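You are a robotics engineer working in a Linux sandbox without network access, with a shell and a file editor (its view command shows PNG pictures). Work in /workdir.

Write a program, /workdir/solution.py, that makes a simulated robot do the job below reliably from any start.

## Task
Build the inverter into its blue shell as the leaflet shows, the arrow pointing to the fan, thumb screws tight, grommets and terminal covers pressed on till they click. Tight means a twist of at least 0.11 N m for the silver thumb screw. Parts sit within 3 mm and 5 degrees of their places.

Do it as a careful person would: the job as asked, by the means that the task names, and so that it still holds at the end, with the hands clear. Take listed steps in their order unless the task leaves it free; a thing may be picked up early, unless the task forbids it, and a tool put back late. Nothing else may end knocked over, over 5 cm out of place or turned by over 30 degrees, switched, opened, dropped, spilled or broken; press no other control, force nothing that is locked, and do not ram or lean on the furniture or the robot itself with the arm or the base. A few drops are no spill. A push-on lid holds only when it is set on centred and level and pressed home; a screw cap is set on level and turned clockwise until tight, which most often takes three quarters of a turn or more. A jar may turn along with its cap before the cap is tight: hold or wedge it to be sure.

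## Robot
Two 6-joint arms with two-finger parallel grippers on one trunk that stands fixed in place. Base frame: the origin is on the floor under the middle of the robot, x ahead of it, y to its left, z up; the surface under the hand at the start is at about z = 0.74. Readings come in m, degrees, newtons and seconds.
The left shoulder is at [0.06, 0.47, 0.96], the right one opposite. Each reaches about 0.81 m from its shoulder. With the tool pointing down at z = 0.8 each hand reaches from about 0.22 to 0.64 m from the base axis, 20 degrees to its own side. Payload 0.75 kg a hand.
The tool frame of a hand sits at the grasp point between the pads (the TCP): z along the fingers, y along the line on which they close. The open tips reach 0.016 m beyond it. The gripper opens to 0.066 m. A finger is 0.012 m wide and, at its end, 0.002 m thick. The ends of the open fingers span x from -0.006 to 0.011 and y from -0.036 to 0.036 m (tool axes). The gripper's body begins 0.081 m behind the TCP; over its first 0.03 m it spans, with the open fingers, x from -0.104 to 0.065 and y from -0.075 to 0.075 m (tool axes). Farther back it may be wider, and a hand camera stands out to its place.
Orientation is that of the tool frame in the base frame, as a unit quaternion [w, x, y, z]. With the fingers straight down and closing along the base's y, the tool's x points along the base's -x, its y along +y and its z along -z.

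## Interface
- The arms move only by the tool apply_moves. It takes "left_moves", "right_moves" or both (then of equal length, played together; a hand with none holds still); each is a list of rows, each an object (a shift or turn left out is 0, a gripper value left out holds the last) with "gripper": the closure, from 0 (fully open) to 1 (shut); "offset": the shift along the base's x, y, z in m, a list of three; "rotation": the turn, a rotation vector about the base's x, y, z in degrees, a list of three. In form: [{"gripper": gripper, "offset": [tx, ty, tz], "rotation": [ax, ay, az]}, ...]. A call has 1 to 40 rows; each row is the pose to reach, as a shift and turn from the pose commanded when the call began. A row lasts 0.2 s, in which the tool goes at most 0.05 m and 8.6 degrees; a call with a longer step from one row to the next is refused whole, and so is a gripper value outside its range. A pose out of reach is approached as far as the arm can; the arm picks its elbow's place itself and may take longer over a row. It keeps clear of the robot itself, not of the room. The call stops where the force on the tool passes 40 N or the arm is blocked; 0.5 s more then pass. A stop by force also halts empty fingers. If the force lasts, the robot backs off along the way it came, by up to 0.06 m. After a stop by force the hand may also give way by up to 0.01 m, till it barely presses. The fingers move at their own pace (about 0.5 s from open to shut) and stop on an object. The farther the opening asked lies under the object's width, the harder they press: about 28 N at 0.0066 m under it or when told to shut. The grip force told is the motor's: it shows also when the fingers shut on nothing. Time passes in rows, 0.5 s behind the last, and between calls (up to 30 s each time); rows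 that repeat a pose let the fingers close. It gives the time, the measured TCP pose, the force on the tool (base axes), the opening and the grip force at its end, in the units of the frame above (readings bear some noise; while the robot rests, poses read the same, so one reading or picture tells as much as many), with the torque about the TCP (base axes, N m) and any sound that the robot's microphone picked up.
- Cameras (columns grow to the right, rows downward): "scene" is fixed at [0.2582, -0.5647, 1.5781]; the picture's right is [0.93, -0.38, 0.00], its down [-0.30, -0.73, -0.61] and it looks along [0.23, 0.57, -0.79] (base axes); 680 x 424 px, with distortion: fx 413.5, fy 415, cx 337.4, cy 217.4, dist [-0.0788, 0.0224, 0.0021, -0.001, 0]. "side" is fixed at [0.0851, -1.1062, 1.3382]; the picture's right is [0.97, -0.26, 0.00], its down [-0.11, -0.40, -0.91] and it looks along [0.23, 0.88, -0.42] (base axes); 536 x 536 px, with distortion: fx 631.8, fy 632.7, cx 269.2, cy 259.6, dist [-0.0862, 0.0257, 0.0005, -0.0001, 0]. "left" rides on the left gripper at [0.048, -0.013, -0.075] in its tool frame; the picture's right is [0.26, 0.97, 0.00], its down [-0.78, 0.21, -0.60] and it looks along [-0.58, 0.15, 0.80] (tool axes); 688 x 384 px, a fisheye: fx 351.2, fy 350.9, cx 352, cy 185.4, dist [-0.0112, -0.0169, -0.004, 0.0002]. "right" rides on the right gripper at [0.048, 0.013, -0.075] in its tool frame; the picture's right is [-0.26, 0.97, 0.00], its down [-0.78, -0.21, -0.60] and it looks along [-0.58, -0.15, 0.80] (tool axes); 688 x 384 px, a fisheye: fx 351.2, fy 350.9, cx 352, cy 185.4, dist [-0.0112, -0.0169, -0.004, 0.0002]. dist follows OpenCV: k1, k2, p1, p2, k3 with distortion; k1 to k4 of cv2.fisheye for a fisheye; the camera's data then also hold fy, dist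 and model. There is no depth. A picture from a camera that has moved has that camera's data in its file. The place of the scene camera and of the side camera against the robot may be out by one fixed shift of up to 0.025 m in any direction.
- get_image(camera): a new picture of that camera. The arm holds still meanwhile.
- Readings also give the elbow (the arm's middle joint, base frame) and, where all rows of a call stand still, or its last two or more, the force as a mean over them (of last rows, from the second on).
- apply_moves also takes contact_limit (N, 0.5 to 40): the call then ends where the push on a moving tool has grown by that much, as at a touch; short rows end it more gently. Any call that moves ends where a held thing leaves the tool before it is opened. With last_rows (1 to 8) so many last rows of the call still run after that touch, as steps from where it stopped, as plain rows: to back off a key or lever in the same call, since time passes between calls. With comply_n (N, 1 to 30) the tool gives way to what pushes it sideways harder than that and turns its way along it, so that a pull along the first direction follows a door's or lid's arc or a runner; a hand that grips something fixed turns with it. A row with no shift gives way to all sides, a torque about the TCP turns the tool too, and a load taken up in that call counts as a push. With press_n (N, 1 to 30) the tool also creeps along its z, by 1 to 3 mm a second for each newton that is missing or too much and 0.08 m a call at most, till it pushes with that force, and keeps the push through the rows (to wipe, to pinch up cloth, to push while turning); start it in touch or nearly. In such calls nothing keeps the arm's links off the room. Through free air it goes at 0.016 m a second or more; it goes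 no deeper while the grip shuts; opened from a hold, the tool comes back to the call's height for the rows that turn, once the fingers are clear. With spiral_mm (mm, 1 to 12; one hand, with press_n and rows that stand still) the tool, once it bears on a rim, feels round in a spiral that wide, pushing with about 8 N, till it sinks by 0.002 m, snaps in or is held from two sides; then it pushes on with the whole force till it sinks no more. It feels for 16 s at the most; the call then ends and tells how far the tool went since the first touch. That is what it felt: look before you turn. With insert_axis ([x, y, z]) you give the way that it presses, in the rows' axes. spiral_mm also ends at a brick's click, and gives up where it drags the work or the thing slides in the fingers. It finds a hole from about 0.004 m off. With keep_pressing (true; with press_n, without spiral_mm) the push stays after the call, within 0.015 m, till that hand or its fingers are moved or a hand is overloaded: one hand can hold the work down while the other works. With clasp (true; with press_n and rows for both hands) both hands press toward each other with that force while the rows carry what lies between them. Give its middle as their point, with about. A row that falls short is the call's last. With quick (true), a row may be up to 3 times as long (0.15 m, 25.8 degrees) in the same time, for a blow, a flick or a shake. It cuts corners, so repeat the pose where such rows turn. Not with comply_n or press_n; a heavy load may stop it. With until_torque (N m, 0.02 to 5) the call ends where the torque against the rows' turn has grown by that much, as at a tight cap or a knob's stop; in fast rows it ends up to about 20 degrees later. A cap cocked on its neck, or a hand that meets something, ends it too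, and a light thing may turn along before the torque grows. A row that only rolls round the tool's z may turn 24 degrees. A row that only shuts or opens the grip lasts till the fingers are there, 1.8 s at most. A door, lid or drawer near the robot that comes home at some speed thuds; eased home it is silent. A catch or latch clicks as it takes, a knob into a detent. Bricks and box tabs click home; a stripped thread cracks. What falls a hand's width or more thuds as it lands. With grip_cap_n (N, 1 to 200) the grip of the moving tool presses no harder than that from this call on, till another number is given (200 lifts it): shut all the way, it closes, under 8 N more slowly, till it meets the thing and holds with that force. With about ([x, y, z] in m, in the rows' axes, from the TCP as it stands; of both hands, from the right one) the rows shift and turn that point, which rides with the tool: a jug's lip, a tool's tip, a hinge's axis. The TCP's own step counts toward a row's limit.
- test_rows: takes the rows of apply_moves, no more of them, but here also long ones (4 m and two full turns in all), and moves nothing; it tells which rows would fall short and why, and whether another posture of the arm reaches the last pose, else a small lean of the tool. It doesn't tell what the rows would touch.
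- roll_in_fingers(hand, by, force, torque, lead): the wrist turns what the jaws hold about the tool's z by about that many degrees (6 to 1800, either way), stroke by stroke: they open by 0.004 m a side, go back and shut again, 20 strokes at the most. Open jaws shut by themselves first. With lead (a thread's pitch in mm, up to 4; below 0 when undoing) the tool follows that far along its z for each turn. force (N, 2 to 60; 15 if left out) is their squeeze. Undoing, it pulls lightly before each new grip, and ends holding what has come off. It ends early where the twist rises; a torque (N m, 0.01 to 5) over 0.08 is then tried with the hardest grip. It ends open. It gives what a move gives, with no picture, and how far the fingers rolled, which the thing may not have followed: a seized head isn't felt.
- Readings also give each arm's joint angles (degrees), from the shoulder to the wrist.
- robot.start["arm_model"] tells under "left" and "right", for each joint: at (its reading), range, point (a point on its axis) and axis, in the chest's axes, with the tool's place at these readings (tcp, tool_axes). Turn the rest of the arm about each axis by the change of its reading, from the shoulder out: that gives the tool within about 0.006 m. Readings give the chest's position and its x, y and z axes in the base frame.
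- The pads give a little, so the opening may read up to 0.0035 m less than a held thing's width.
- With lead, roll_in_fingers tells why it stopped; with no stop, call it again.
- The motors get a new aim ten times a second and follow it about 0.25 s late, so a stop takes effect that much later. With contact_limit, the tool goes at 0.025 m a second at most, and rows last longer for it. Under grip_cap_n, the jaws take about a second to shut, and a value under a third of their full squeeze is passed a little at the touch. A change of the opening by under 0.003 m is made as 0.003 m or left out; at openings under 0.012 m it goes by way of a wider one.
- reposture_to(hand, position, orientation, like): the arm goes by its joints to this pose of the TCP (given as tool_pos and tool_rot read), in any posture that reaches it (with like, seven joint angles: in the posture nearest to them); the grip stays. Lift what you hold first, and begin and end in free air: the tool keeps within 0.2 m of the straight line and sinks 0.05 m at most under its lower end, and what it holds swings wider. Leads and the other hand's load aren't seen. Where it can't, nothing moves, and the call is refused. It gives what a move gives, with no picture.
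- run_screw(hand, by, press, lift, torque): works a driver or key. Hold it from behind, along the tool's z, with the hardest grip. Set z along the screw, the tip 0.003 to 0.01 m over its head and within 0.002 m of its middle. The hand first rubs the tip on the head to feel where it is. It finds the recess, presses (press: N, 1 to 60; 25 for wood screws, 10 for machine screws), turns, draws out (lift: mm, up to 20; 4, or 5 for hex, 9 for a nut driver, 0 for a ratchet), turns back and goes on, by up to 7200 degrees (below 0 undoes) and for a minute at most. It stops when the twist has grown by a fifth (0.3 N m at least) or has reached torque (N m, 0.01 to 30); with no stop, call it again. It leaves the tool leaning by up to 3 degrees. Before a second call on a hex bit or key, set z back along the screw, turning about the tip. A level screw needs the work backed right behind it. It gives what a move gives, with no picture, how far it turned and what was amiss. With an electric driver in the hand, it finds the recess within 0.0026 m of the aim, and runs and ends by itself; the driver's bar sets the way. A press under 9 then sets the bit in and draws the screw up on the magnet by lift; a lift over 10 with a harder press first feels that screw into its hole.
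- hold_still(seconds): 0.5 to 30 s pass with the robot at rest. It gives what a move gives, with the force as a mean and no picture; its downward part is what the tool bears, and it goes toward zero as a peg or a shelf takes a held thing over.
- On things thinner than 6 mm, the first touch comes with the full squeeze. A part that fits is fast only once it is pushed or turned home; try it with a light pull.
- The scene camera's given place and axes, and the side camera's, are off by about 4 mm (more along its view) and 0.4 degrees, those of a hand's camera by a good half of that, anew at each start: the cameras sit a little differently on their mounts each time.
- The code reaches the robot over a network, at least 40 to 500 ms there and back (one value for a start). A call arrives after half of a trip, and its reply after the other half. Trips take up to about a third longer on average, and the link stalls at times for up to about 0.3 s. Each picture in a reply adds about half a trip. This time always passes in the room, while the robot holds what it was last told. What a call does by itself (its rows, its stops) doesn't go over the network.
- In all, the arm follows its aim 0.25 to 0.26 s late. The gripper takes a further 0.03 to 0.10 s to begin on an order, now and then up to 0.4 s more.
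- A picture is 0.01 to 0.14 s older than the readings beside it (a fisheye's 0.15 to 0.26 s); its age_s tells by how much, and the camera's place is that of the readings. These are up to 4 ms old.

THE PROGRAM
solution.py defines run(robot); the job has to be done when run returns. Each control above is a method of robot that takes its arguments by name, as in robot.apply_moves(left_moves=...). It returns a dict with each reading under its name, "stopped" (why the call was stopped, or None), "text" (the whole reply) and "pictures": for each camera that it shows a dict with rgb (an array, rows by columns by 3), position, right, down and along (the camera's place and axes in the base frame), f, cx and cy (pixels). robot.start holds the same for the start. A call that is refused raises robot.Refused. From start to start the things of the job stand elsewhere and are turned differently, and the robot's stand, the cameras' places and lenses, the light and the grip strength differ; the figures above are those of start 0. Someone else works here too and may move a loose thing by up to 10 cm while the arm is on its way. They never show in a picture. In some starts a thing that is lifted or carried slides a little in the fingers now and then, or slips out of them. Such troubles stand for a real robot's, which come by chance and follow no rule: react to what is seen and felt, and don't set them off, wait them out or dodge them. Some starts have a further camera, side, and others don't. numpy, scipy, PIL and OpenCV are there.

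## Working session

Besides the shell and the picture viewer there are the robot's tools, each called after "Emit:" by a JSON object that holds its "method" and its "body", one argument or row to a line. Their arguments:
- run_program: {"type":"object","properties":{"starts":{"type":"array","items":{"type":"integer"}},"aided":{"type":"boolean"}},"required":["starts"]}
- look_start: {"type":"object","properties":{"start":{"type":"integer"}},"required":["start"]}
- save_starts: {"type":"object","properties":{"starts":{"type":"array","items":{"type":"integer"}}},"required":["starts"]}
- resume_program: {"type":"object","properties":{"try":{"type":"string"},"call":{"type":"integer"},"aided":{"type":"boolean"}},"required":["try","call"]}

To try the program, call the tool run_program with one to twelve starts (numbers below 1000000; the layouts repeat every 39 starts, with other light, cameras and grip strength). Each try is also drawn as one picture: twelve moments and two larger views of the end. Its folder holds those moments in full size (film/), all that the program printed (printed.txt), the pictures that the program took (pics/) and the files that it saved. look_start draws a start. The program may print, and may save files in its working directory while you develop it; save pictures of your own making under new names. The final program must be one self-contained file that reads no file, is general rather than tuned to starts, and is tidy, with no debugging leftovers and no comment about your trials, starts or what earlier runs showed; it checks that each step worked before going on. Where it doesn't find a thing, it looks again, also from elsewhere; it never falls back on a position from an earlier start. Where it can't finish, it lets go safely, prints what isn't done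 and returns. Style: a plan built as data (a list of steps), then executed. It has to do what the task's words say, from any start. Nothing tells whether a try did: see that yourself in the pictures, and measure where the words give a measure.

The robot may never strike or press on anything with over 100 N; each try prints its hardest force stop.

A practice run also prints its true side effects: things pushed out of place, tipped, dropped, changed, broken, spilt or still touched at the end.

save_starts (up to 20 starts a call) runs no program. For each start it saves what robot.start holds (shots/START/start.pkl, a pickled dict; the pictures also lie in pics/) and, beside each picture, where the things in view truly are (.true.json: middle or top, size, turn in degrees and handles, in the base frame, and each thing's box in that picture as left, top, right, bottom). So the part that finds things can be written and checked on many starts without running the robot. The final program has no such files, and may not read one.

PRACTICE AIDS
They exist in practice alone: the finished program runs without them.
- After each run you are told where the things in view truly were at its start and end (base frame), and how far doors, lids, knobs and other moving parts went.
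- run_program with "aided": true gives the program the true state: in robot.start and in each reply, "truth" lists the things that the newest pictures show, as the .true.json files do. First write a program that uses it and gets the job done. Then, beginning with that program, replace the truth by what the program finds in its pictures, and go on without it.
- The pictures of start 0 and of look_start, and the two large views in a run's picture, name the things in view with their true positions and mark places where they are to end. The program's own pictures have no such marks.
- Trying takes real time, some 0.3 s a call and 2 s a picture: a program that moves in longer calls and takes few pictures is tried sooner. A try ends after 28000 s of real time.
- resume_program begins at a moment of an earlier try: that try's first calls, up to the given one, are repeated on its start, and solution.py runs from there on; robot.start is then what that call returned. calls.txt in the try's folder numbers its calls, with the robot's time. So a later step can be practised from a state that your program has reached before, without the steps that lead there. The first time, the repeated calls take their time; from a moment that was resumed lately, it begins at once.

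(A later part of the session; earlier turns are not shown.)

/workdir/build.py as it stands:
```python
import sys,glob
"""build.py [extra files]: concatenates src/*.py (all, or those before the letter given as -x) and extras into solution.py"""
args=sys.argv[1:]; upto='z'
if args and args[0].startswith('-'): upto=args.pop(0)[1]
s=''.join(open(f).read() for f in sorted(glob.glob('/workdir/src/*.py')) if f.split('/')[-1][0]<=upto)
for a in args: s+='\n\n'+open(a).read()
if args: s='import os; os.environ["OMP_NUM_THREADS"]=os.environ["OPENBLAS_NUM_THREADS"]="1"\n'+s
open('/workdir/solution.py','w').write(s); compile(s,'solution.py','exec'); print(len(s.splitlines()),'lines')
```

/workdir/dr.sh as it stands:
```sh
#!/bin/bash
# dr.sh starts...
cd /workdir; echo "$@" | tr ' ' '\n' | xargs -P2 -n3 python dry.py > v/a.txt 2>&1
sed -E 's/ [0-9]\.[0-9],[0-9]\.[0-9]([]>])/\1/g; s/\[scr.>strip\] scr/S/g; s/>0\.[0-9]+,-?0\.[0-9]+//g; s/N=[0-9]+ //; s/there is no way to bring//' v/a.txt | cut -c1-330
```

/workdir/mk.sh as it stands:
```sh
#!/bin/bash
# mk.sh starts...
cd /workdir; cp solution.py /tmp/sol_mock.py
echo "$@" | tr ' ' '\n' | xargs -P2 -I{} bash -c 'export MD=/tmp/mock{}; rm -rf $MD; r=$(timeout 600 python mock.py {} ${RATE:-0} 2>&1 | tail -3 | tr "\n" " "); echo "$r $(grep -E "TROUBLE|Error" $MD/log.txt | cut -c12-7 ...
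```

```bash
cd /workdir; grep -v -E "^ s n|CHECK" runs/046_start66/log.txt | cut -c1-150 | sed -E 's/(gro|scr)[0-9]:[^ ]+ ?//g' | head -70; cat v/dr1.txt
```

```text
resumed /workdir/runs/044_start66/ck0542.pkl
6.986066519689958 1
== t=0 c=542 cpu=2 take out[ 468. -323.  771.] y-0 t1 right tilt 0 w 24.1 q [19.  31.2 99.2  3.2 48.3 16.7]
 o153 r out:0.74/1.0 up:0.93/0.7 rack:0.68/0.8 fan:0.47/0.8 red:0.97/0.5 blk:0.97/0.7 | 
 o154 r out:0.77/0.2 up:0.45/0.4 rack:0.86/0.2 fan:0.48/0.2 red:0.97/0.3 blk:0.97/0.4 | 
  shut 23.6 [-0.6  0.8 -0.1  0.2  0.2 -0. ] out[ 468. -324.  771.] y-1 t1 true[ 470. -320.  770.] y0.0 t87
 o155 r out:0.79/0.3 up:0.67/0.4 fan:0.38/0.2 red:0.90/0.1 blk:0.96/0.2 | 
  inhand 23.6 [-1.  -0.6  0.4 -0.9  0.1 -0.4]
== t=1092 c=551 cpu=2 bring out to bench [475.    0.  740.3] q [ 51.   54.4  56.8  -4.2  53.2 -68.1]
 o156 r out:0.71/0.0 low:0.76/0.9 board:0.54/1.0 stand:0.98/1.0 | 
 o157 r out:0.44/0.1 low:0.65/0.3 board:0.56/0.2 stand:0.97/0.6 | 
  entered 0.0 [-0.5  0.2  1.   0.1  0.  -0. ] F [ 1.   1.5 -1. ] gap 23.6
 o158 r out:0.41/0.0 low:0.63/0.3 board:0.46/0.3 stand:0.97/0.5 | 
  sunk True [-0.2 -2.7  0.9 -0.4 -0.   0.1] F [ 4.8  6.4 -0.8] gap 23.6
 o159 r out:0.38/2.1 low:0.81/0.3 board:0.58/0.3 stand:0.95/0.2 | 
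  result out True [-0.6 -1.9 -0.6 -0.2  0.5  0.2] true[464.  -1. 765.] y121.0 t73
  propped out[465.  -6. 765.] y120 t17 true[464.  -1. 765.] y121.0 t73
1.0801469799546406 1
== t=1114 c=563 cpu=5 take out[465.  -6. 765.] y120 t17 left tilt -20 w 24.1 q [ 54.6  52.4  63.3 -21.7  44.6   2.9]
 o160 l out:0.69/0.2 low:0.82/0.4 board:0.43/0.4 | 
 o161 l out:0.70/0.1 low:0.83/0.2 board:0.53/0.2 | 
  shut 23.6 [-0.2  0.1  0.1  0.1  0.1 -0. ] out[464.  -6. 765.] y120 t17 true[464.  -1. 765.] y121.0 t73
 o162 l out:0.90/0.8 low:0.87/0.1 board:0.49/0.1 | 
  inhand 23.6 [ 0.9  0.   0.3  0.  -0.4  0. ]
== t=1135 c=572 cpu=7 bring out to bench [350.  200.  740.3] q [ 43.1  43.7  81.   -5.3  82.3 130.4]
 o163 l out:0.89/0.1 stand:0.94/0.9 | 
 o164 l out:0.62/0.0 stand:0.96/0.4 | 
  entered 0.0 [-1.6 -1.5  0.5 -0.2  0.3 -0.2] F [-1.9  0.3 -0.9] gap 23.6
 o165 l out:0.66/0.0 stand:0.96/0.2 | 
  sunk True [-1.7 -1.7  0.4 -0.2  0.3 -0.2] F [-1.9  0.3 -0.9] gap 23.6
 o166 l out:0.66/2.3 stand:0.98/0.2 | 
  result out True [-2.  -1.3 -0.3  0.1 -0.1 -0.1] true[360. 207. 765.] y-89.0 t73
  propped out[363. 202. 765.] y-90 t17 true[360. 207. 765.] y-89.0 t73
== t=1156 c=583 cpu=8 retilt 0 -> -30
== t=1156 c=583 cpu=8 take fan[ 468. -253.  771.] y179 t3 right tilt 0 w 16.6 q [25.  34.5 93.4  5.7 50.  21.7]
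 o167 r fan:0.76/0.3 up:0.89/0.6 rack:0.81/0.3 blk:0.98/0.4 | 
 o168 r fan:0.75/0.2 rack:0.77/0.2 blk:0.98/0.4 | 
  shut 15.2 [-0.5  0.3 -0.7 -0.   0.3 -0. ] fan[ 468. -253.  771.] y179 t3 true[ 470. -248.  771.] y-180.0 t88
 o169 r fan:0.76/1.2 up:0.42/0.2 rack:0.80/0.2 blk:0.97/0.3 | 
  inhand 15.2 [-0.4  0.1 -0.2  0.7  0.5  0. ]
== t=1174 c=593 cpu=9 bring fan to bench [ 475. -175.  740.] q [33.9 42.6 78.2  3.6 57.9 46.4]
 o170 r fan:0.77/0.0 up:0.74/1.3 rack:0.59/0.5 blk:0.98/0.2 | 
 o171 r fan:0.82/0.0 up:0.87/0.5 rack:0.49/0.2 blk:1.00/0.3 | 
  entered 0.0 [ 0.6  1.1  0.   0.3 -0.3 -0.1] F [-1.6 -1.3 -1. ] gap 15.2
 o172 r fan:0.83/0.0 up:0.80/0.5 rack:0.50/0.4 blk:1.00/0.5 | 
  sunk True [ 0.4  0.9  0.   0.3 -0.3 -0.1] F [-1.6 -1.3 -1. ] gap 15.2
 o173 r fan:0.67/1.6 rack:0.73/0.7 | 
  inhand 15.2 [ 1.9  0.  -0.   1.2  0.1 -0.5]
true[ 475. -166.  796.] y165.0 t91
== t=1199 c=609 cpu=10 put back fan [ 1.9  0.  -0.   1.2  0.1 -0.5]
== t=1199 c=609 cpu=10 bring fan to bench [ 468.4 -256.6  743.5] q [ 31.8  25.6 118.3 -53.9  14.   83.5]
 o174 r fan:0.70/0.1 rack:0.77/0.3 blk:0.82/0.4 | 
 o175 r fan:0.67/0.0 rack:0.78/0.2 blk:0.97/0.4 | 
 o176 r fan:0.67/0.0 rack:0.79/0.2 blk:0.97/0.2 | 
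  entered 0.013 [-0.1 -0.1 12.8  0.2 -0.4 -0.3] F [ 1.4  1.9 -1. ] gap 15.2
 o177 r fan:0.67/0.2 rack:0.89/0.2 blk:0.98/0.2 | 
  sunk True [-0.1 -0.2  0.6 -0.7  0.3  0. ] F [-1.   0.4  0. ] gap 15.2
 o178 r fan:0.81/0.6 rack:0.77/0.3 blk:0.97/0.3 | 
  result fan True [-0.  -0.   0.2 -0.4  0.1  0. ] true[ 470. -249.  771.] y180.0 t87
fan[ 468. -253.  771.] y179 t3 true[ 470. -249.  771.] y180.0 t87
FINAL liner TRUEOFF[-0.  -1.   0.5] y0 t0
FINAL board TRUEOFF[-0.  -1.   0.3] y0 t0
FINAL pad TRUEOFF[-1.5 -1.4  1.8] y0 t0
FINAL gro0 TRUEOFF[1.  0.8 1.8] y-19 t3
FINAL gro1 TRUEOFF[ 0.9 -0.8  1.8] y-28 t1
FINAL gro2 TRUEOFF[ 0.  -0.8  1.8] y-12 t2
FINAL gro3 TRUEOFF[ 0.1 -0.2  1.8] y-8 t1
== t=1225 c=625 cpu=11 end rss 161
4 188 37s worst=2.9 groL groL [sheL/90] [groR] groL [groL] groL linL [scrR] [scrR] [covR] [sheL/75] cirL30 theL15 (rt20 0.2,0.2,0.0) fanR [endR] outL-20 uppR30:0.3,2.9 scrL55 scrR55 <dragL 0.46,0.20/90> [scrL] scrL55 [scrR*] scrR55:0.4,1.2 redR45 blaR45
13 179 43s worst=0.9 groL [sheL/-30] groL [groL] [groL] [sheL/90] groL groL linL cirL [scrR] [scrR] [covR] <dragL 0.46,0.00/90> theL-30 fanR-10 [endR] outL-10 uppR30 scrR45 scrL55 [scrR] scrR45 [scrL] scrL45 redR-45 blaR-45
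6 221 44s worst=1.4 [scrL>strip] groL groL [groL] groL [sheL/15] [groL] groL linL [scrL>strip] [covR] [sheL/90] cirL15 theL fanR-10 [endR] outL-20 uppR30 scrL20 scrL20 [scrL] scrL45 [scrL*] [scrR] scrR45 redR35:0.5,1.4 blaR-55:1.1,0.4
17 179 42s worst=1.7 <dragL 0.57,0.10/150> groL [groR] groL [groR] [scrL] [groR*] [scrR] [sheL/90] groR [sheR/60 16.2,0.9] [sheR/0] [groL] groR [covR] [sheR/0] [linL] linR-15:1.1,1.1 [sheR/90 0.4,26.9] [sheL/90] cirL-30 <dragL 0.52,-0.06/75> [padL] [padR] theR-15 fanR-20:0.2,1.4 [endR] outL-30 uppR30 scrL55:0.5,1.7 [scrR] scrR45
25 195 34s worst=2.9 groL groL [groL] groL [sheL/90] [groL] groL linL [scrR] [covR] [sheL/75] cirL30 theL15 (rt20 0.2,0.2,0.0) fanR [endR] outL-10 uppR30:0.3,2.9 scrR45 scrL55:2.8,1.0 <dragL 0.50,0.20/60> [scrL] scrL55:0.4,1.0 [scrL*] scrR45 <dragL 0.49,0.14/90> redR-45 blaR-50
10 221 43s worst=1.4 [sheL/180 25.9,0.3] groL [scrL] [sheL/165] [groR] groL [groR] [sheL/90] groR [groR] [scrR>strip] [covR] [sheR/75 25.3,0.3] groR [sheR/90] [sheL/90] linL cirL30 <dragL 0.52,-0.06/75> [padL] [padR] theR-15 fanR-20:0.2,1.4 [endR] outL-30:1.2,0.4 uppR30 scrR20 scrR55:0.4,1.0 <dragR 0.51,0.08/90> scrL55:1.0,0.9 [
26 216 40s worst=1.2 [scrL*] groL groL groL [scrL*] [sheL/0] groR linL [sheL/75] cirL15 theL fanR-10 [endR] outL20 uppR30:0.3,1.2 scrR55 [scrL] scrL45 [scrR] scrL45 <dragL 0.50,0.12/15> [scrR] scrR45 redR45 blaR45
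36 219 42s worst=1.3 [scrL] groL groL groL [scrL] [scrL>strip] [covR] [sheL/90] [groL] groL linL cirL-15:1.1,0.1 [padL] theL fanR-10 [endR] outL-20 uppR-30 scrL20 scrL55 scrR55:1.3,1.0 [scrL] scrL45 redR-45 blaR-50:1.0,0.6
37 219 34s worst=1.6 groL groL [sheL/-90] groL [groL] groL linL [sheL/15] cirL15 [padL] theL fanR40:1.0,1.6 [endR] outL-30 [scrR] [sheR] uppL30 scrR45 scrR45 <dragL 0.49,0.14/90> scrL55:1.1,0.9 [scrL*] scrL55 redR45 blaR45
```

```bash
cd /workdir && python build.py exp/hook.py && RATE=0.01 ./mk.sh 13 29 21 5 | cut -c1-600
```

```text
3358 lines
mock 29: robot 2248 s, real 61 s   1 ('the left hand was stopped by chance',) @ play < advance < ente 1 ('the left hand was stopped by chance',) @ play < grip < close_i 1 ('the left hand was stopped by chance',) @ play < nudge < settle 1 ('the left hand was stopped by chance',) @ play < slide < stand_ 1 ('the left hand was stopped by chance',) @ play < steer < glide 1 ('the left hand was stopped by chance',) @ play < take_head < ti 6 ('the left hand was stopped by chance',) @ play < wind < tighten 1 ('the right hand was stopped by chance',) @ play < advance < ent 1 ('the right hand was stopped
mock 13: robot 2410 s, real 80 s   2 ('the grommet is not where it was',) @ sight < close_in < close_ 1 ('the left hand was stopped by chance',) @ play < grip < tighten 1 ('the left hand was stopped by chance',) @ play < press < push_o 1 ('the left hand was stopped by chance',) @ play < spy < push < p 2 ('the left hand was stopped by chance',) @ play < steer < glide 3 ('the left hand was stopped by chance',) @ play < wind < tighten 1 ('the right hand was stopped by chance',) @ play < advance < ent 1 ('the right hand was stopped by chance',) @ play < nudge < settl 5 ('the right hand was stopped
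mock 21: robot 1950 s, real 70 s   1 ('the left hand was stopped by chance',) @ play < press < push_o 1 ('the left hand was stopped by chance',) @ play < relax < wind < 2 ('the left hand was stopped by chance',) @ play < wind < tighten 2 ('the right hand was stopped by chance',) @ play < steer < go < 3 ('the right hand was stopped by chance',) @ play < wind < tighte 
mock 5: robot 2045 s, real 66 s   1 ('the left hand was stopped by chance',) @ play < relax < steadi 1 ('the left hand was stopped by chance',) @ play < relax < wind < 5 ('the left hand was stopped by chance',) @ play < wind < tighten 1 ('the right hand was stopped by chance',) @ play < grip < releas 1 ('the right hand was stopped by chance',) @ play < steer < glide 4 ('the right hand was stopped by chance',) @ play < wind < tighte 1 ('the thumb screw has left the fingers',) @ check_load < approac 
```

```bash
cd /workdir; grep -l -E "Traceback|Error" /tmp/mock*/log.txt; grep -c FINAL /tmp/mock{13,29,21,5}/log.txt; ls runs | tail -3; python build.py exp/hook.py; cp -r src old/src_047; (./dr.sh 0 1 2 3 5 7 8 9 11 12 14 15 16 18 20 22 23 24 27 28 30 31 32 33 34 35 38 > v/dr2.txt 2>&1 &)
```

```text
/tmp/mock13/log.txt:16
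/tmp/mock29/log.txt:16
/tmp/mock21/log.txt:16
/tmp/mock5/log.txt:16
044_start76
045_start56
046_start66
3358 lines
```

Emit:
{"method": "run_program", "body": {
  "starts": [82,84,88,91,95,103,104,107,114,115,99,101],
  "aided": true
}}

```text
start 82: the program ran to its end; ended at 3332 s after 1600 calls; force stops 0; side effects: none; picture: runs/047_start82/film.png
truly, at the start (base frame, m): blue lower shell middle [0.51, 0.12, 0.769], turned -90.0 degrees; pale green insulating liner middle [0.525, 0.395, 0.758], turned -90.0 degrees; tested circuit board middle [0.426, 0.392, 0.764], turned -1.0 degrees; pink thermal pad middle [0.61, 0.395, 0.758], turned -90.0 degrees; blue finned upper shell middle [0.482, -0.355, 0.761], turned 5.0 degrees; black fan end middle [0.57, -0.099, 0.771], turned 180.0 degrees; black outlet end middle [0.57, -0.17, 0.77], turned 0.0 degrees; black rubber grommet middle [0.628, 0.119, 0.749], turned 99.0 degrees; silver thumb screw middle [0.605, -0.032, 0.747], turned 167.0 degrees; black rubber grommet middle [0.433, -0.04, 0.749], turned 23.0 degrees; silver thumb screw middle [0.39, -0.029, 0.747], turned 164.0 degrees; black rubber grommet middle [0.343, 0.307, 0.749], turned -74.0 degrees; silver thumb screw middle [0.538, -0.032, 0.747], turned 67.0 degrees; black rubber grommet middle [0.315, 0.23, 0.749], turned 157.0 degrees; silver thumb screw middle [0.63, 0.267, 0.747], turned -169.0 degrees; black terminal cover middle [0.44, -0.082, 0.749], turned -19.0 degrees
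truly, at the end (base frame, m): blue lower shell middle [0.553, 0.07, 0.769], turned 17.0 degrees; pale green insulating liner middle [0.554, 0.07, 0.745], turned -163.0 degrees; tested circuit board middle [0.554, 0.07, 0.771], turned 107.0 degrees; pink thermal pad middle [0.523, 0.09, 0.797], turned -163.0 degrees; blue finned upper shell middle [0.553, 0.069, 0.791], turned -163.0 degrees; black fan end middle [0.442, 0.035, 0.771], turned -73.0 degrees; black outlet end middle [0.654, 0.101, 0.77], turned 107.0 degrees; black rubber grommet middle [0.468, 0.107, 0.75], turned -144.0 degrees; silver thumb screw middle [0.468, 0.004, 0.803], turned -106.0 degrees; black rubber grommet middle [0.602, 0.149, 0.75], turned 147.0 degrees; silver thumb screw middle [0.639, 0.136, 0.803], turned 17.0 degrees; black rubber grommet middle [0.638, 0.033, 0.75], turned -57.0 degrees; silver thumb screw middle [0.446, 0.076, 0.803], turned 5.0 degrees; black rubber grommet middle [0.505, -0.009, 0.751], turned 3.0 degrees; silver thumb screw middle [0.661, 0.064, 0.803], turned -34.0 degrees; black terminal cover middle [0.388, 0.087, 0.749], turned -54.0 degrees
FAILED black cover enough

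start 84: the program ran to its end; ended at 4234 s after 2006 calls; force stops 0; side effects: none; picture: runs/047_start84/film.png
truly, at the start (base frame, m): blue lower shell middle [0.44, 0.129, 0.769], turned 87.0 degrees; pale green insulating liner middle [0.475, 0.395, 0.758], turned -90.0 degrees; tested circuit board middle [0.35, 0.469, 0.764], turned 6.0 degrees; pink thermal pad middle [0.555, 0.394, 0.758], turned -90.0 degrees; blue finned upper shell middle [0.31, -0.187, 0.761], turned -88.0 degrees; black fan end middle [0.52, -0.099, 0.771], turned 180.0 degrees; black outlet end middle [0.52, -0.17, 0.77], turned 0.0 degrees; black rubber grommet middle [0.309, 0.349, 0.749], turned 127.0 degrees; silver thumb screw middle [0.276, 0.14, 0.747], turned 21.0 degrees; black rubber grommet middle [0.565, 0.231, 0.749], turned -113.0 degrees; silver thumb screw middle [0.288, 0.103, 0.747], turned -54.0 degrees; black rubber grommet middle [0.651, 0.334, 0.749], turned 121.0 degrees; silver thumb screw middle [0.552, 0.12, 0.747], turned -76.0 degrees; black rubber grommet middle [0.579, 0.028, 0.749], turned 72.0 degrees; silver thumb screw middle [0.434, -0.05, 0.747], turned -106.0 degrees; black terminal cover middle [0.393, -0.187, 0.749], turned 63.0 degrees
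truly, at the end (base frame, m): blue lower shell middle [0.485, 0.13, 0.769], turned 95.0 degrees; pale green insulating liner middle [0.486, 0.131, 0.745], turned -85.0 degrees; tested circuit board middle [0.35, 0.469, 0.764], turned 6.0 degrees; pink thermal pad middle [0.555, 0.394, 0.758], turned -90.0 degrees; blue finned upper shell middle [0.485, 0.13, 0.791], turned 95.0 degrees; black fan end middle [0.52, -0.099, 0.771], turned 180.0 degrees; black outlet end middle [0.475, 0.236, 0.77], turned -175.0 degrees; black rubber grommet middle [0.418, 0.195, 0.75], turned 166.0 degrees; silver thumb screw middle [0.438, 0.228, 0.803], turned 25.0 degrees; black rubber grommet middle [0.539, 0.205, 0.75], turned -11.0 degrees; silver thumb screw middle [0.513, 0.234, 0.803], turned -118.0 degrees; black rubber grommet middle [0.43, 0.055, 0.75], turned 153.0 degrees; silver thumb screw middle [0.531, 0.033, 0.803], turned 75.0 degrees; black rubber grommet middle [0.552, 0.066, 0.75], turned 103.0 degrees; silver thumb screw middle [0.456, 0.026, 0.803], turned 87.0 degrees; black terminal cover middle [0.393, -0.187, 0.749], turned 63.0 degrees
FAILED circuit board enough
FAILED thermal pad enough
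FAILED fan end enough
FAILED thermal pad enough
(host.seat) @ seat), np.inf, host, step.entry, None, seat)
                                                         ~~~^^^^^^^^^^^
  File "solution.py", line 63, in inv
    return pose(-T[:3, :3].T @ T[:3, 3], T[:3, :3].T)
                 ~^^^^^^^^
TypeError: 'NoneType' object is not subscriptable

start 88: the program ran to its end; ended at 4604 s after 1843 calls; force stops 6, the hardest at 49 N; side effects: none; picture: runs/047_start88/film.png
truly, at the start (base frame, m): blue lower shell middle [0.599, 0.058, 0.769], turned -174.0 degrees; pale green insulating liner middle [0.575, 0.295, 0.758], turned -90.0 degrees; tested circuit board middle [0.423, 0.337, 0.764], turned 1.0 degrees; pink thermal pad middle [0.66, 0.295, 0.758], turned -90.0 degrees; blue finned upper shell middle [0.539, -0.449, 0.761], turned -87.0 degrees; black fan end middle [0.62, -0.199, 0.771], turned 180.0 degrees; black outlet end middle [0.62, -0.27, 0.77], turned 0.0 degrees; black rubber grommet middle [0.541, -0.086, 0.749], turned 125.0 degrees; silver thumb screw middle [0.352, 0.004, 0.747], turned -10.0 degrees; black rubber grommet middle [0.366, 0.081, 0.749], turned 27.0 degrees; silver thumb screw middle [0.478, 0.215, 0.747], turned 113.0 degrees; black rubber grommet middle [0.504, -0.196, 0.749], turned -16.0 degrees; silver thumb screw middle [0.379, -0.31, 0.747], turned 56.0 degrees; black rubber grommet middle [0.548, -0.153, 0.749], turned -60.0 degrees; silver thumb screw middle [0.486, -0.133, 0.747], turned 104.0 degrees; black terminal cover middle [0.702, -0.291, 0.749], turned -77.0 degrees
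truly, at the end (base frame, m): blue lower shell middle [0.449, 0.263, 0.806], turned 136.0 degrees; pale green insulating liner middle [0.445, 0.266, 0.782], turned -44.0 degrees; tested circuit board middle [0.423, 0.337, 0.764], turned 1.0 degrees; pink thermal pad middle [0.66, 0.295, 0.758], turned -90.0 degrees; blue finned upper shell middle [0.539, -0.449, 0.761], turned -87.0 degrees; black fan end middle [0.62, -0.199, 0.771], turned 180.0 degrees; black outlet end middle [0.62, -0.27, 0.77], turned 0.0 degrees; black rubber grommet middle [0.541, -0.086, 0.749], turned 125.0 degrees; silver thumb screw middle [0.352, 0.004, 0.747], turned -10.0 degrees; black rubber grommet middle [0.44, 0.358, 0.806], turned 164.0 degrees; silver thumb screw middle [0.372, 0.027, 0.747], turned -27.0 degrees; black rubber grommet middle [0.504, -0.196, 0.749], turned -16.0 degrees; silver thumb screw middle [0.379, -0.31, 0.747], turned 56.0 degrees; black rubber grommet middle [0.475, 0.029, 0.749], turned 165.0 degrees; silver thumb screw middle [0.486, -0.133, 0.747], turned 104.0 degrees; black terminal cover middle [0.702, -0.291, 0.749], turned -77.0 degrees
FAILED grommet enough
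FAILED liner enough
FAILED circuit board enough
self.side + "_moves": rows}, **options))
              ~~~~~~~~~~~~~~~~~~~~~~^^^^^^^^^^^^^^^^^^^^^^^^^^^^^^^^^^^^^^^^^^^
  File "solution.py", line 3168, in call
    if CALLS['t']>LIMIT: raise SystemError('time limit')
                         ^^^^^^^^^^^^^^^^^^^^^^^^^^^^^^^
SystemError: time limit

start 91: the program ran to its end; ended at 4604 s after 1992 calls; force stops 0; side effects: none; picture: runs/047_start91/film.png
truly, at the start (base frame, m): blue lower shell middle [0.555, 0.084, 0.769], turned 4.0 degrees; pale green insulating liner middle [0.525, 0.345, 0.758], turned -90.0 degrees; tested circuit board middle [0.397, 0.397, 0.764], turned 162.0 degrees; pink thermal pad middle [0.611, 0.343, 0.758], turned -83.0 degrees; blue finned upper shell middle [0.452, -0.268, 0.761], turned 97.0 degrees; black fan end middle [0.57, -0.148, 0.771], turned -180.0 degrees; black outlet end middle [0.57, -0.22, 0.77], turned 0.0 degrees; black rubber grommet middle [0.493, 0.218, 0.749], turned -29.0 degrees; silver thumb screw middle [0.379, 0.257, 0.747], turned -47.0 degrees; black rubber grommet middle [0.422, 0.197, 0.749], turned -155.0 degrees; silver thumb screw middle [0.485, -0.07, 0.747], turned 67.0 degrees; black rubber grommet middle [0.405, 0.062, 0.749], turned -117.0 degrees; silver thumb screw middle [0.325, -0.097, 0.747], turned 52.0 degrees; black rubber grommet middle [0.535, 0.223, 0.749], turned -14.0 degrees; silver thumb screw middle [0.43, -0.047, 0.747], turned 52.0 degrees; black terminal cover middle [0.606, -0.047, 0.749], turned -86.0 degrees
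truly, at the end (base frame, m): blue lower shell middle [0.463, 0.017, 0.769], turned 82.0 degrees; pale green insulating liner middle [0.464, 0.018, 0.745], turned 82.0 degrees; tested circuit board middle [0.463, 0.017, 0.771], turned 172.0 degrees; pink thermal pad middle [0.431, -0.002, 0.797], turned -98.0 degrees; blue finned upper shell middle [0.462, 0.015, 0.791], turned 83.0 degrees; black fan end middle [0.448, -0.099, 0.771], turned -8.0 degrees; black outlet end middle [0.476, 0.121, 0.77], turned 172.0 degrees; black rubber grommet middle [0.514, -0.061, 0.75], turned -52.0 degrees; silver thumb screw middle [0.379, 0.257, 0.747], turned -47.0 degrees; black rubber grommet middle [0.393, -0.045, 0.75], turned -73.0 degrees; silver thumb screw middle [0.325, -0.014, 0.747], turned 89.0 degrees; black rubber grommet middle [0.412, 0.094, 0.751], turned 145.0 degrees; silver thumb screw middle [0.325, -0.097, 0.747], turned 52.0 degrees; black rubber grommet middle [0.532, 0.078, 0.751], turned 8.0 degrees; silver thumb screw middle [0.325, 0.019, 0.747], turned -89.0 degrees; black terminal cover middle [0.323, -0.051, 0.749], turned -160.0 degrees
FAILED thermal pad enough
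FAILED thermal pad enough
self.side + "_moves": rows}, **options))
              ~~~~~~~~~~~~~~~~~~~~~~^^^^^^^^^^^^^^^^^^^^^^^^^^^^^^^^^^^^^^^^^^^
  File "solution.py", line 3168, in call
    if CALLS['t']>LIMIT: raise SystemError('time limit')
                         ^^^^^^^^^^^^^^^^^^^^^^^^^^^^^^^
SystemError: time limit

start 95: the program ran to its end; ended at 3524 s after 1684 calls; force stops 0; side effects: none; picture: runs/047_start95/film.png
truly, at the start (base frame, m): blue lower shell middle [0.595, 0.055, 0.769], turned 119.0 degrees; pale green insulating liner middle [0.575, 0.295, 0.758], turned -90.0 degrees; tested circuit board middle [0.423, 0.301, 0.764], turned 82.0 degrees; pink thermal pad middle [0.665, 0.295, 0.758], turned -95.0 degrees; blue finned upper shell middle [0.43, -0.304, 0.761], turned -81.0 degrees; black fan end middle [0.62, -0.199, 0.771], turned 180.0 degrees; black outlet end middle [0.62, -0.27, 0.77], turned 0.0 degrees; black rubber grommet middle [0.439, -0.103, 0.747], turned -92.0 degrees; silver thumb screw middle [0.441, 0.036, 0.747], turned -123.0 degrees; black rubber grommet middle [0.434, -0.043, 0.747], turned 62.0 degrees; silver thumb screw middle [0.383, -0.019, 0.747], turned 151.0 degrees; black rubber grommet middle [0.537, -0.271, 0.749], turned -15.0 degrees; silver thumb screw middle [0.498, -0.107, 0.747], turned 176.0 degrees; black rubber grommet middle [0.374, 0.094, 0.749], turned -154.0 degrees; silver thumb screw middle [0.71, -0.232, 0.747], turned 108.0 degrees; black terminal cover middle [0.685, -0.409, 0.749], turned 29.0 degrees
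truly, at the end (base frame, m): blue lower shell middle [0.551, -0.026, 0.769], turned 106.0 degrees; pale green insulating liner middle [0.551, -0.025, 0.745], turned -74.0 degrees; tested circuit board middle [0.551, -0.026, 0.771], turned -164.0 degrees; pink thermal pad middle [0.529, -0.056, 0.797], turned 105.0 degrees; blue finned upper shell middle [0.551, -0.026, 0.791], turned 106.0 degrees; black fan end middle [0.583, -0.138, 0.771], turned 16.0 degrees; black outlet end middle [0.522, 0.076, 0.77], turned -164.0 degrees; black rubber grommet middle [0.511, -0.11, 0.75], turned -120.0 degrees; silver thumb screw middle [0.487, 0.061, 0.803], turned 80.0 degrees; black rubber grommet middle [0.629, -0.076, 0.75], turned 60.0 degrees; silver thumb screw middle [0.615, -0.112, 0.803], turned 125.0 degrees; black rubber grommet middle [0.473, 0.025, 0.75], turned 45.0 degrees; silver thumb screw middle [0.542, -0.133, 0.803], turned 102.0 degrees; black rubber grommet middle [0.59, 0.059, 0.75], turned 130.0 degrees; silver thumb screw middle [0.71, -0.232, 0.747], turned 108.0 degrees; black terminal cover middle [0.561, -0.158, 0.786], turned 15.0 degrees
FAILED thumb screw enough

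start 103: the program ran to its end; ended at 4601 s after 2454 calls; force stops 0; side effects: none; picture: runs/047_start103/film.png
truly, at the start (base frame, m): blue lower shell middle [0.48, 0.137, 0.769], turned -88.0 degrees; pale green insulating liner middle [0.525, 0.395, 0.758], turned -90.0 degrees; tested circuit board middle [0.398, 0.417, 0.764], turned 12.0 degrees; pink thermal pad middle [0.61, 0.395, 0.758], turned -90.0 degrees; blue finned upper shell middle [0.379, -0.227, 0.761], turned -104.0 degrees; black fan end middle [0.57, -0.098, 0.771], turned -180.0 degrees; black outlet end middle [0.57, -0.17, 0.77], turned 0.0 degrees; black rubber grommet middle [0.36, -0.064, 0.749], turned -123.0 degrees; silver thumb screw middle [0.317, 0.214, 0.747], turned -73.0 degrees; black rubber grommet middle [0.319, 0.054, 0.749], turned 71.0 degrees; silver thumb screw middle [0.399, -0.029, 0.747], turned -129.0 degrees; black rubber grommet middle [0.583, 0.256, 0.749], turned 16.0 degrees; silver thumb screw middle [0.428, 0.296, 0.747], turned 140.0 degrees; black rubber grommet middle [0.652, 0.082, 0.749], turned -112.0 degrees; silver thumb screw middle [0.33, 0.175, 0.747], turned -154.0 degrees; black terminal cover middle [0.537, -0.26, 0.749], turned -56.0 degrees
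truly, at the end (base frame, m): blue lower shell middle [0.462, 0.044, 0.769], turned 93.0 degrees; pale green insulating liner middle [0.462, 0.044, 0.745], turned -87.0 degrees; tested circuit board middle [0.461, 0.043, 0.771], turned -177.0 degrees; pink thermal pad middle [0.433, 0.021, 0.797], turned 92.0 degrees; blue finned upper shell middle [0.462, 0.043, 0.791], turned 93.0 degrees; black fan end middle [0.467, -0.073, 0.771], turned 3.0 degrees; black outlet end middle [0.457, 0.149, 0.77], turned -177.0 degrees; black rubber grommet middle [0.526, -0.023, 0.75], turned 164.0 degrees; silver thumb screw middle [0.317, 0.214, 0.747], turned -73.0 degrees; black rubber grommet middle [0.52, 0.116, 0.75], turned -13.0 degrees; silver thumb screw middle [0.329, -0.078, 0.747], turned 33.0 degrees; black rubber grommet middle [0.404, -0.029, 0.75], turned -13.0 degrees; silver thumb screw middle [0.325, -0.013, 0.747], turned -89.0 degrees; black rubber grommet middle [0.398, 0.111, 0.75], turned 133.0 degrees; silver thumb screw middle [0.33, 0.175, 0.747], turned -154.0 degrees; black terminal cover middle [0.537, -0.26, 0.749], turned -56.0 degrees
FAILED thermal pad enough
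FAILED thermal pad enough
FAILED thermal pad enough
FAILED thermal pad enough
FAILED thermal pad enough
self.side + "_moves": rows}, **options))
              ~~~~~~~~~~~~~~~~~~~~~~^^^^^^^^^^^^^^^^^^^^^^^^^^^^^^^^^^^^^^^^^^^
  File "solution.py", line 3168, in call
    if CALLS['t']>LIMIT: raise SystemError('time limit')
                         ^^^^^^^^^^^^^^^^^^^^^^^^^^^^^^^
SystemError: time limit

start 104: the program ran to its end; ended at 3303 s after 1547 calls; force stops 4, the hardest at 40 N; side effects: none; picture: runs/047_start104/film.png
truly, at the start (base frame, m): blue lower shell middle [0.444, 0.123, 0.769], turned 80.0 degrees; pale green insulating liner middle [0.475, 0.395, 0.758], turned -90.0 degrees; tested circuit board middle [0.362, 0.389, 0.764], turned -4.0 degrees; pink thermal pad middle [0.541, 0.396, 0.745], turned -93.0 degrees; blue finned upper shell middle [0.35, -0.175, 0.761], turned -90.0 degrees; black fan end middle [0.52, -0.099, 0.771], turned 180.0 degrees; black outlet end middle [0.52, -0.17, 0.77], turned 0.0 degrees; black rubber grommet middle [0.256, 0.311, 0.749], turned -90.0 degrees; silver thumb screw middle [0.276, -0.109, 0.747], turned 30.0 degrees; black rubber grommet middle [0.544, 0.294, 0.749], turned -16.0 degrees; silver thumb screw middle [0.605, 0.198, 0.747], turned 57.0 degrees; black rubber grommet middle [0.263, 0.1, 0.749], turned -173.0 degrees; silver thumb screw middle [0.503, -0.25, 0.747], turned -24.0 degrees; black rubber grommet middle [0.426, -0.088, 0.749], turned -42.0 degrees; silver thumb screw middle [0.623, 0.04, 0.747], turned 84.0 degrees; black terminal cover middle [0.602, -0.056, 0.749], turned -69.0 degrees
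truly, at the end (base frame, m): blue lower shell middle [0.487, 0.119, 0.769], turned 9.0 degrees; pale green insulating liner middle [0.487, 0.119, 0.745], turned -171.0 degrees; tested circuit board middle [0.487, 0.119, 0.771], turned 99.0 degrees; pink thermal pad middle [0.461, 0.145, 0.797], turned 9.0 degrees; blue finned upper shell middle [0.487, 0.119, 0.791], turned -171.0 degrees; black fan end middle [0.372, 0.1, 0.771], turned -81.0 degrees; black outlet end middle [0.592, 0.136, 0.77], turned 99.0 degrees; black rubber grommet middle [0.566, 0.07, 0.75], turned 129.0 degrees; silver thumb screw middle [0.593, 0.098, 0.803], turned 21.0 degrees; black rubber grommet middle [0.547, 0.19, 0.75], turned -8.0 degrees; silver thumb screw middle [0.581, 0.172, 0.803], turned -69.0 degrees; black rubber grommet middle [0.409, 0.168, 0.75], turned -159.0 degrees; silver thumb screw middle [0.382, 0.14, 0.803], turned -171.0 degrees; black rubber grommet middle [0.428, 0.048, 0.75], turned 102.0 degrees; silver thumb screw middle [0.394, 0.066, 0.803], turned -97.0 degrees; black terminal cover middle [0.355, 0.125, 0.786], turned 98.0 degrees

start 107: the program ran to its end; ended at 2957 s after 1502 calls; force stops 2, the hardest at 40 N; side effects: none; picture: runs/047_start107/film.png
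truly, at the start (base frame, m): blue lower shell middle [0.513, 0.099, 0.769], turned 171.0 degrees; pale green insulating liner middle [0.525, 0.395, 0.758], turned -90.0 degrees; tested circuit board middle [0.412, 0.441, 0.764], turned 4.0 degrees; pink thermal pad middle [0.62, 0.395, 0.753], turned -90.0 degrees; blue finned upper shell middle [0.404, -0.159, 0.761], turned -87.0 degrees; black fan end middle [0.57, -0.099, 0.771], turned 180.0 degrees; black outlet end middle [0.57, -0.17, 0.77], turned 0.0 degrees; black rubber grommet middle [0.322, 0.416, 0.749], turned -144.0 degrees; silver thumb screw middle [0.523, 0.259, 0.747], turned 179.0 degrees; black rubber grommet middle [0.366, 0.296, 0.749], turned -121.0 degrees; silver thumb screw middle [0.446, 0.249, 0.747], turned -107.0 degrees; black rubber grommet middle [0.324, 0.184, 0.749], turned 60.0 degrees; silver thumb screw middle [0.408, 0.214, 0.747], turned -174.0 degrees; black rubber grommet middle [0.59, 0.292, 0.749], turned 157.0 degrees; silver thumb screw middle [0.491, -0.168, 0.747], turned 46.0 degrees; black terminal cover middle [0.352, -0.338, 0.749], turned 84.0 degrees
truly, at the end (base frame, m): blue lower shell middle [0.474, 0.088, 0.769], turned 109.0 degrees; pale green insulating liner middle [0.474, 0.089, 0.745], turned 109.0 degrees; tested circuit board middle [0.474, 0.088, 0.771], turned -161.0 degrees; pink thermal pad middle [0.453, 0.058, 0.797], turned 109.0 degrees; blue finned upper shell middle [0.473, 0.088, 0.791], turned 109.0 degrees; black fan end middle [0.511, -0.022, 0.771], turned 19.0 degrees; black outlet end middle [0.439, 0.188, 0.77], turned -161.0 degrees; black rubber grommet middle [0.438, 0.003, 0.75], turned -63.0 degrees; silver thumb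 screw middle [0.406, 0.172, 0.803], turned -160.0 degrees; black rubber grommet middle [0.393, 0.135, 0.75], turned -10.0 degrees; silver thumb screw middle [0.471, -0.019, 0.803], turned -60.0 degrees; black rubber grommet middle [0.509, 0.174, 0.75], turned 171.0 degrees; silver thumb screw middle [0.542, 0.005, 0.803], turned -75.0 degrees; black rubber grommet middle [0.554, 0.042, 0.75], turned 92.0 degrees; silver thumb screw middle [0.477, 0.196, 0.803], turned -179.0 degrees; black terminal cover middle [0.49, -0.043, 0.786], turned 44.0 degrees

start 114: the program ran to its end; ended at 2858 s after 1382 calls; force stops 0; side effects: none; picture: runs/047_start114/film.png
truly, at the start (base frame, m): blue lower shell middle [0.46, 0.12, 0.769], turned -90.0 degrees; pale green insulating liner middle [0.475, 0.395, 0.758], turned -90.0 degrees; tested circuit board middle [0.321, 0.434, 0.764], turned 164.0 degrees; pink thermal pad middle [0.543, 0.395, 0.751], turned -86.0 degrees; blue finned upper shell middle [0.398, -0.219, 0.761], turned 87.0 degrees; black fan end middle [0.52, -0.099, 0.771], turned 180.0 degrees; black outlet end middle [0.52, -0.17, 0.77], turned 0.0 degrees; black rubber grommet middle [0.492, 0.277, 0.749], turned 134.0 degrees; silver thumb screw middle [0.378, -0.039, 0.747], turned 85.0 degrees; black rubber grommet middle [0.359, 0.089, 0.749], turned 42.0 degrees; silver thumb screw middle [0.32, -0.061, 0.747], turned -98.0 degrees; black rubber grommet middle [0.611, 0.115, 0.749], turned 38.0 degrees; silver thumb screw middle [0.564, 0.052, 0.747], turned 164.0 degrees; black rubber grommet middle [0.412, 0.297, 0.749], turned -57.0 degrees; silver thumb screw middle [0.362, 0.267, 0.747], turned -110.0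 degrees; black terminal cover middle [0.68, -0.222, 0.749], turned 148.0 degrees
truly, at the end (base frame, m): blue lower shell middle [0.401, 0.054, 0.769], turned 89.0 degrees; pale green insulating liner middle [0.402, 0.054, 0.745], turned -91.0 degrees; tested circuit board middle [0.401, 0.055, 0.771], turned 179.0 degrees; pink thermal pad middle [0.371, 0.033, 0.797], turned -91.0 degrees; blue finned upper shell middle [0.401, 0.054, 0.791], turned -91.0 degrees; black fan end middle [0.399, -0.063, 0.771], turned -1.0 degrees; black outlet end middle [0.403, 0.16, 0.77], turned 179.0 degrees; black rubber grommet middle [0.339, -0.015, 0.75], turned 44.0 degrees; silver thumb screw middle [0.441, 0.155, 0.803], turned -146.0 degrees; black rubber grommet middle [0.464, 0.123, 0.75], turned 133.0 degrees; silver thumb screw middle [0.437, -0.047, 0.803], turned -104.0 degrees; black rubber grommet middle [0.342, 0.125, 0.75], turned 76.0 degrees; silver thumb screw middle [0.362, -0.046, 0.803], turned -91.0 degrees; black rubber grommet middle [0.461, -0.017, 0.75], turned -149.0 degrees; silver thumb screw middle [0.366, 0.156, 0.803], turned -2.0 degrees; black terminal cover middle [0.372, -0.075, 0.786], turned 2.0 degrees

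start 115: the program ran to its end; ended at 4603 s after 2313 calls; force stops 1, the hardest at 40 N; side effects: none; picture: runs/047_start115/film.png
truly, at the start (base frame, m): blue lower shell middle [0.543, 0.157, 0.769], turned 74.0 degrees; pale green insulating liner middle [0.525, 0.445, 0.758], turned -90.0 degrees; tested circuit board middle [0.412, 0.499, 0.764], turned -1.0 degrees; pink thermal pad middle [0.637, 0.444, 0.743], turned -88.0 degrees; blue finned upper shell middle [0.368, -0.205, 0.761], turned 106.0 degrees; black fan end middle [0.57, -0.049, 0.771], turned 180.0 degrees; black outlet end middle [0.57, -0.12, 0.77], turned 0.0 degrees; black rubber grommet middle [0.628, 0.321, 0.749], turned 78.0 degrees; silver thumb screw middle [0.349, -0.009, 0.747], turned -57.0 degrees; black rubber grommet middle [0.421, 0.324, 0.749], turned -76.0 degrees; silver thumb screw middle [0.402, 0.362, 0.747], turned 25.0 degrees; black rubber grommet middle [0.557, 0.329, 0.749], turned 129.0 degrees; silver thumb screw middle [0.478, -0.179, 0.747], turned -35.0 degrees; black rubber grommet middle [0.47, 0.328, 0.749], turned -159.0 degrees; silver thumb screw middle [0.339, 0.246, 0.747], turned 68.0 degrees; black terminal cover middle [0.562, -0.242, 0.749], turned 117.0 degrees
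truly, at the end (base frame, m): blue lower shell middle [0.505, 0.106, 0.769], turned 13.0 degrees; pale green insulating liner middle [0.506, 0.107, 0.745], turned 14.0 degrees; tested circuit board middle [0.506, 0.106, 0.771], turned 103.0 degrees; pink thermal pad middle [0.478, 0.13, 0.797], turned 13.0 degrees; blue finned upper shell middle [0.509, 0.106, 0.792], turned -167.0 degrees; black fan end middle [0.391, 0.079, 0.771], turned -77.0 degrees; black outlet end middle [0.608, 0.131, 0.77], turned 103.0 degrees; black rubber grommet middle [0.587, 0.063, 0.751], turned 106.0 degrees; silver thumb screw middle [0.496, 0.264, 0.747], turned 150.0 degrees; black rubber grommet middle [0.559, 0.182, 0.75], turned -65.0 degrees; silver thumb screw middle [0.402, 0.362, 0.747], turned 25.0 degrees; black rubber grommet middle [0.423, 0.149, 0.75], turned -54.0 degrees; silver thumb screw middle [0.478, -0.179, 0.747], turned -35.0 degrees; black rubber grommet middle [0.451, 0.031, 0.75], turned 28.0 degrees; silver thumb screw middle [0.339, 0.246, 0.747], turned 68.0 degrees; black terminal cover middle [0.562, -0.242, 0.749], turned 117.0 degrees
FAILED thermal pad enough
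FAILED thermal pad enough
FAILED thermal pad enough
FAILED thermal pad enough
self.side + "_moves": rows}, **options))
              ~~~~~~~~~~~~~~~~~~~~~~^^^^^^^^^^^^^^^^^^^^^^^^^^^^^^^^^^^^^^^^^^^
  File "solution.py", line 3168, in call
    if CALLS['t']>LIMIT: raise SystemError('time limit')
                         ^^^^^^^^^^^^^^^^^^^^^^^^^^^^^^^
SystemError: time limit

start 99: the program ran to its end; ended at 4602 s after 2393 calls; force stops 0; side effects: none; picture: runs/047_start99/film.png
truly, at the start (base frame, m): blue lower shell middle [0.44, 0.165, 0.769], turned -78.0 degrees; pale green insulating liner middle [0.425, 0.395, 0.758], turned -90.0 degrees; tested circuit board middle [0.323, 0.475, 0.764], turned -3.0 degrees; pink thermal pad middle [0.509, 0.398, 0.758], turned -93.0 degrees; blue finned upper shell middle [0.303, -0.192, 0.761], turned -86.0 degrees; black fan end middle [0.47, -0.099, 0.771], turned 180.0 degrees; black outlet end middle [0.47, -0.17, 0.77], turned 0.0 degrees; black rubber grommet middle [0.215, 0.339, 0.749], turned -62.0 degrees; silver thumb screw middle [0.226, 0.386, 0.747], turned -79.0 degrees; black rubber grommet middle [0.273, 0.34, 0.749], turned -134.0 degrees; silver thumb screw middle [0.583, 0.186, 0.747], turned 176.0 degrees; black rubber grommet middle [0.308, 0.166, 0.749], turned 38.0 degrees; silver thumb screw middle [0.593, 0.075, 0.747], turned 55.0 degrees; black rubber grommet middle [0.219, -0.043, 0.749], turned 17.0 degrees; silver thumb screw middle [0.288, 0.066, 0.747], turned 141.0 degrees; black terminal cover middle [0.554, -0.186, 0.749], turned -118.0 degrees
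truly, at the end (base frame, m): blue lower shell middle [0.394, 0.079, 0.769], turned 75.0 degrees; pale green insulating liner middle [0.394, 0.08, 0.745], turned 75.0 degrees; tested circuit board middle [0.394, 0.079, 0.771], turned 165.0 degrees; pink thermal pad middle [0.361, 0.064, 0.797], turned -104.0 degrees; blue finned upper shell middle [0.394, 0.084, 0.792], turned -105.0 degrees; black fan end middle [0.363, -0.034, 0.771], turned -15.0 degrees; black outlet end middle [0.421, 0.181, 0.77], turned 165.0 degrees; black rubber grommet middle [0.317, 0.027, 0.75], turned 119.0 degrees; silver thumb screw middle [0.226, 0.386, 0.747], turned -79.0 degrees; black rubber grommet middle [0.353, 0.162, 0.75], turned 90.0 degrees; silver thumb screw middle [0.583, 0.186, 0.747], turned 176.0 degrees; black rubber grommet middle [0.435, -0.005, 0.75], turned -68.0 degrees; silver thumb screw middle [0.226, -0.052, 0.747], turned 90.0 degrees; black rubber grommet middle [0.471, 0.131, 0.751], turned -180.0 degrees; silver thumb screw middle [0.288, 0.066, 0.747], turned 141.0 degrees; black terminal cover middle [0.554, -0.186, 0.749], turned -118.0 degrees
FAILED thermal pad enough
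FAILED thermal pad enough
FAILED thermal pad enough
FAILED thermal pad enough
FAILED thermal pad enough
self.side + "_moves": rows}, **options))
              ~~~~~~~~~~~~~~~~~~~~~~^^^^^^^^^^^^^^^^^^^^^^^^^^^^^^^^^^^^^^^^^^^
  File "solution.py", line 3168, in call
    if CALLS['t']>LIMIT: raise SystemError('time limit')
                         ^^^^^^^^^^^^^^^^^^^^^^^^^^^^^^^
SystemError: time limit

start 101: the program ran to its end; ended at 2892 s after 1461 calls; force stops 0; side effects: none; picture: runs/047_start101/film.png
truly, at the start (base frame, m): blue lower shell middle [0.457, 0.004, 0.769], turned 94.0 degrees; pale green insulating liner middle [0.425, 0.245, 0.758], turned -90.0 degrees; tested circuit board middle [0.287, 0.321, 0.764], turned -176.0 degrees; pink thermal pad middle [0.534, 0.249, 0.744], turned -88.0 degrees; blue finned upper shell middle [0.324, -0.321, 0.761], turned -107.0 degrees; black fan end middle [0.47, -0.249, 0.771], turned 180.0 degrees; black outlet end middle [0.47, -0.32, 0.77], turned 0.0 degrees; black rubber grommet middle [0.326, 0.097, 0.749], turned 89.0 degrees; silver thumb screw middle [0.319, -0.046, 0.747], turned 52.0 degrees; black rubber grommet middle [0.229, 0.032, 0.749], turned 172.0 degrees; silver thumb screw middle [0.334, 0.018, 0.747], turned -109.0 degrees; black rubber grommet middle [0.563, 0.173, 0.749], turned 152.0 degrees; silver thumb screw middle [0.476, -0.424, 0.747], turned -119.0 degrees; black rubber grommet middle [0.342, -0.121, 0.749], turned 44.0 degrees; silver thumb screw middle [0.274, 0.155, 0.747], turned -77.0 degrees; black terminal cover middle [0.628, -0.399, 0.749], turned 4.0 degrees
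truly, at the end (base frame, m): blue lower shell middle [0.416, -0.006, 0.769], turned 108.0 degrees; pale green insulating liner middle [0.416, -0.005, 0.745], turned 108.0 degrees; tested circuit board middle [0.415, -0.006, 0.771], turned -162.0 degrees; pink thermal pad middle [0.393, -0.035, 0.797], turned 109.0 degrees; blue finned upper shell middle [0.416, -0.006, 0.791], turned 108.0 degrees; black fan end middle [0.452, -0.117, 0.771], turned 18.0 degrees; black outlet end middle [0.383, 0.095, 0.77], turned -162.0 degrees; black rubber grommet middle [0.495, -0.054, 0.75], turned -163.0 degrees; silver thumb screw middle [0.482, -0.091, 0.803], turned -43.0 degrees; black rubber grommet middle [0.337, 0.042, 0.75], turned -152.0 degrees; silver thumb screw middle [0.411, -0.113, 0.803], turned -144.0 degrees; black rubber grommet middle [0.453, 0.079, 0.75], turned -116.0 degrees; silver thumb screw middle [0.421, 0.102, 0.803], turned 164.0 degrees; black rubber grommet middle [0.379, -0.091, 0.75], turned 137.0 degrees; silver thumb screw middle [0.35, 0.079, 0.803], turned -127.0 degrees; black terminal cover middle [0.43, -0.137, 0.786], turned 17.0 degrees
```

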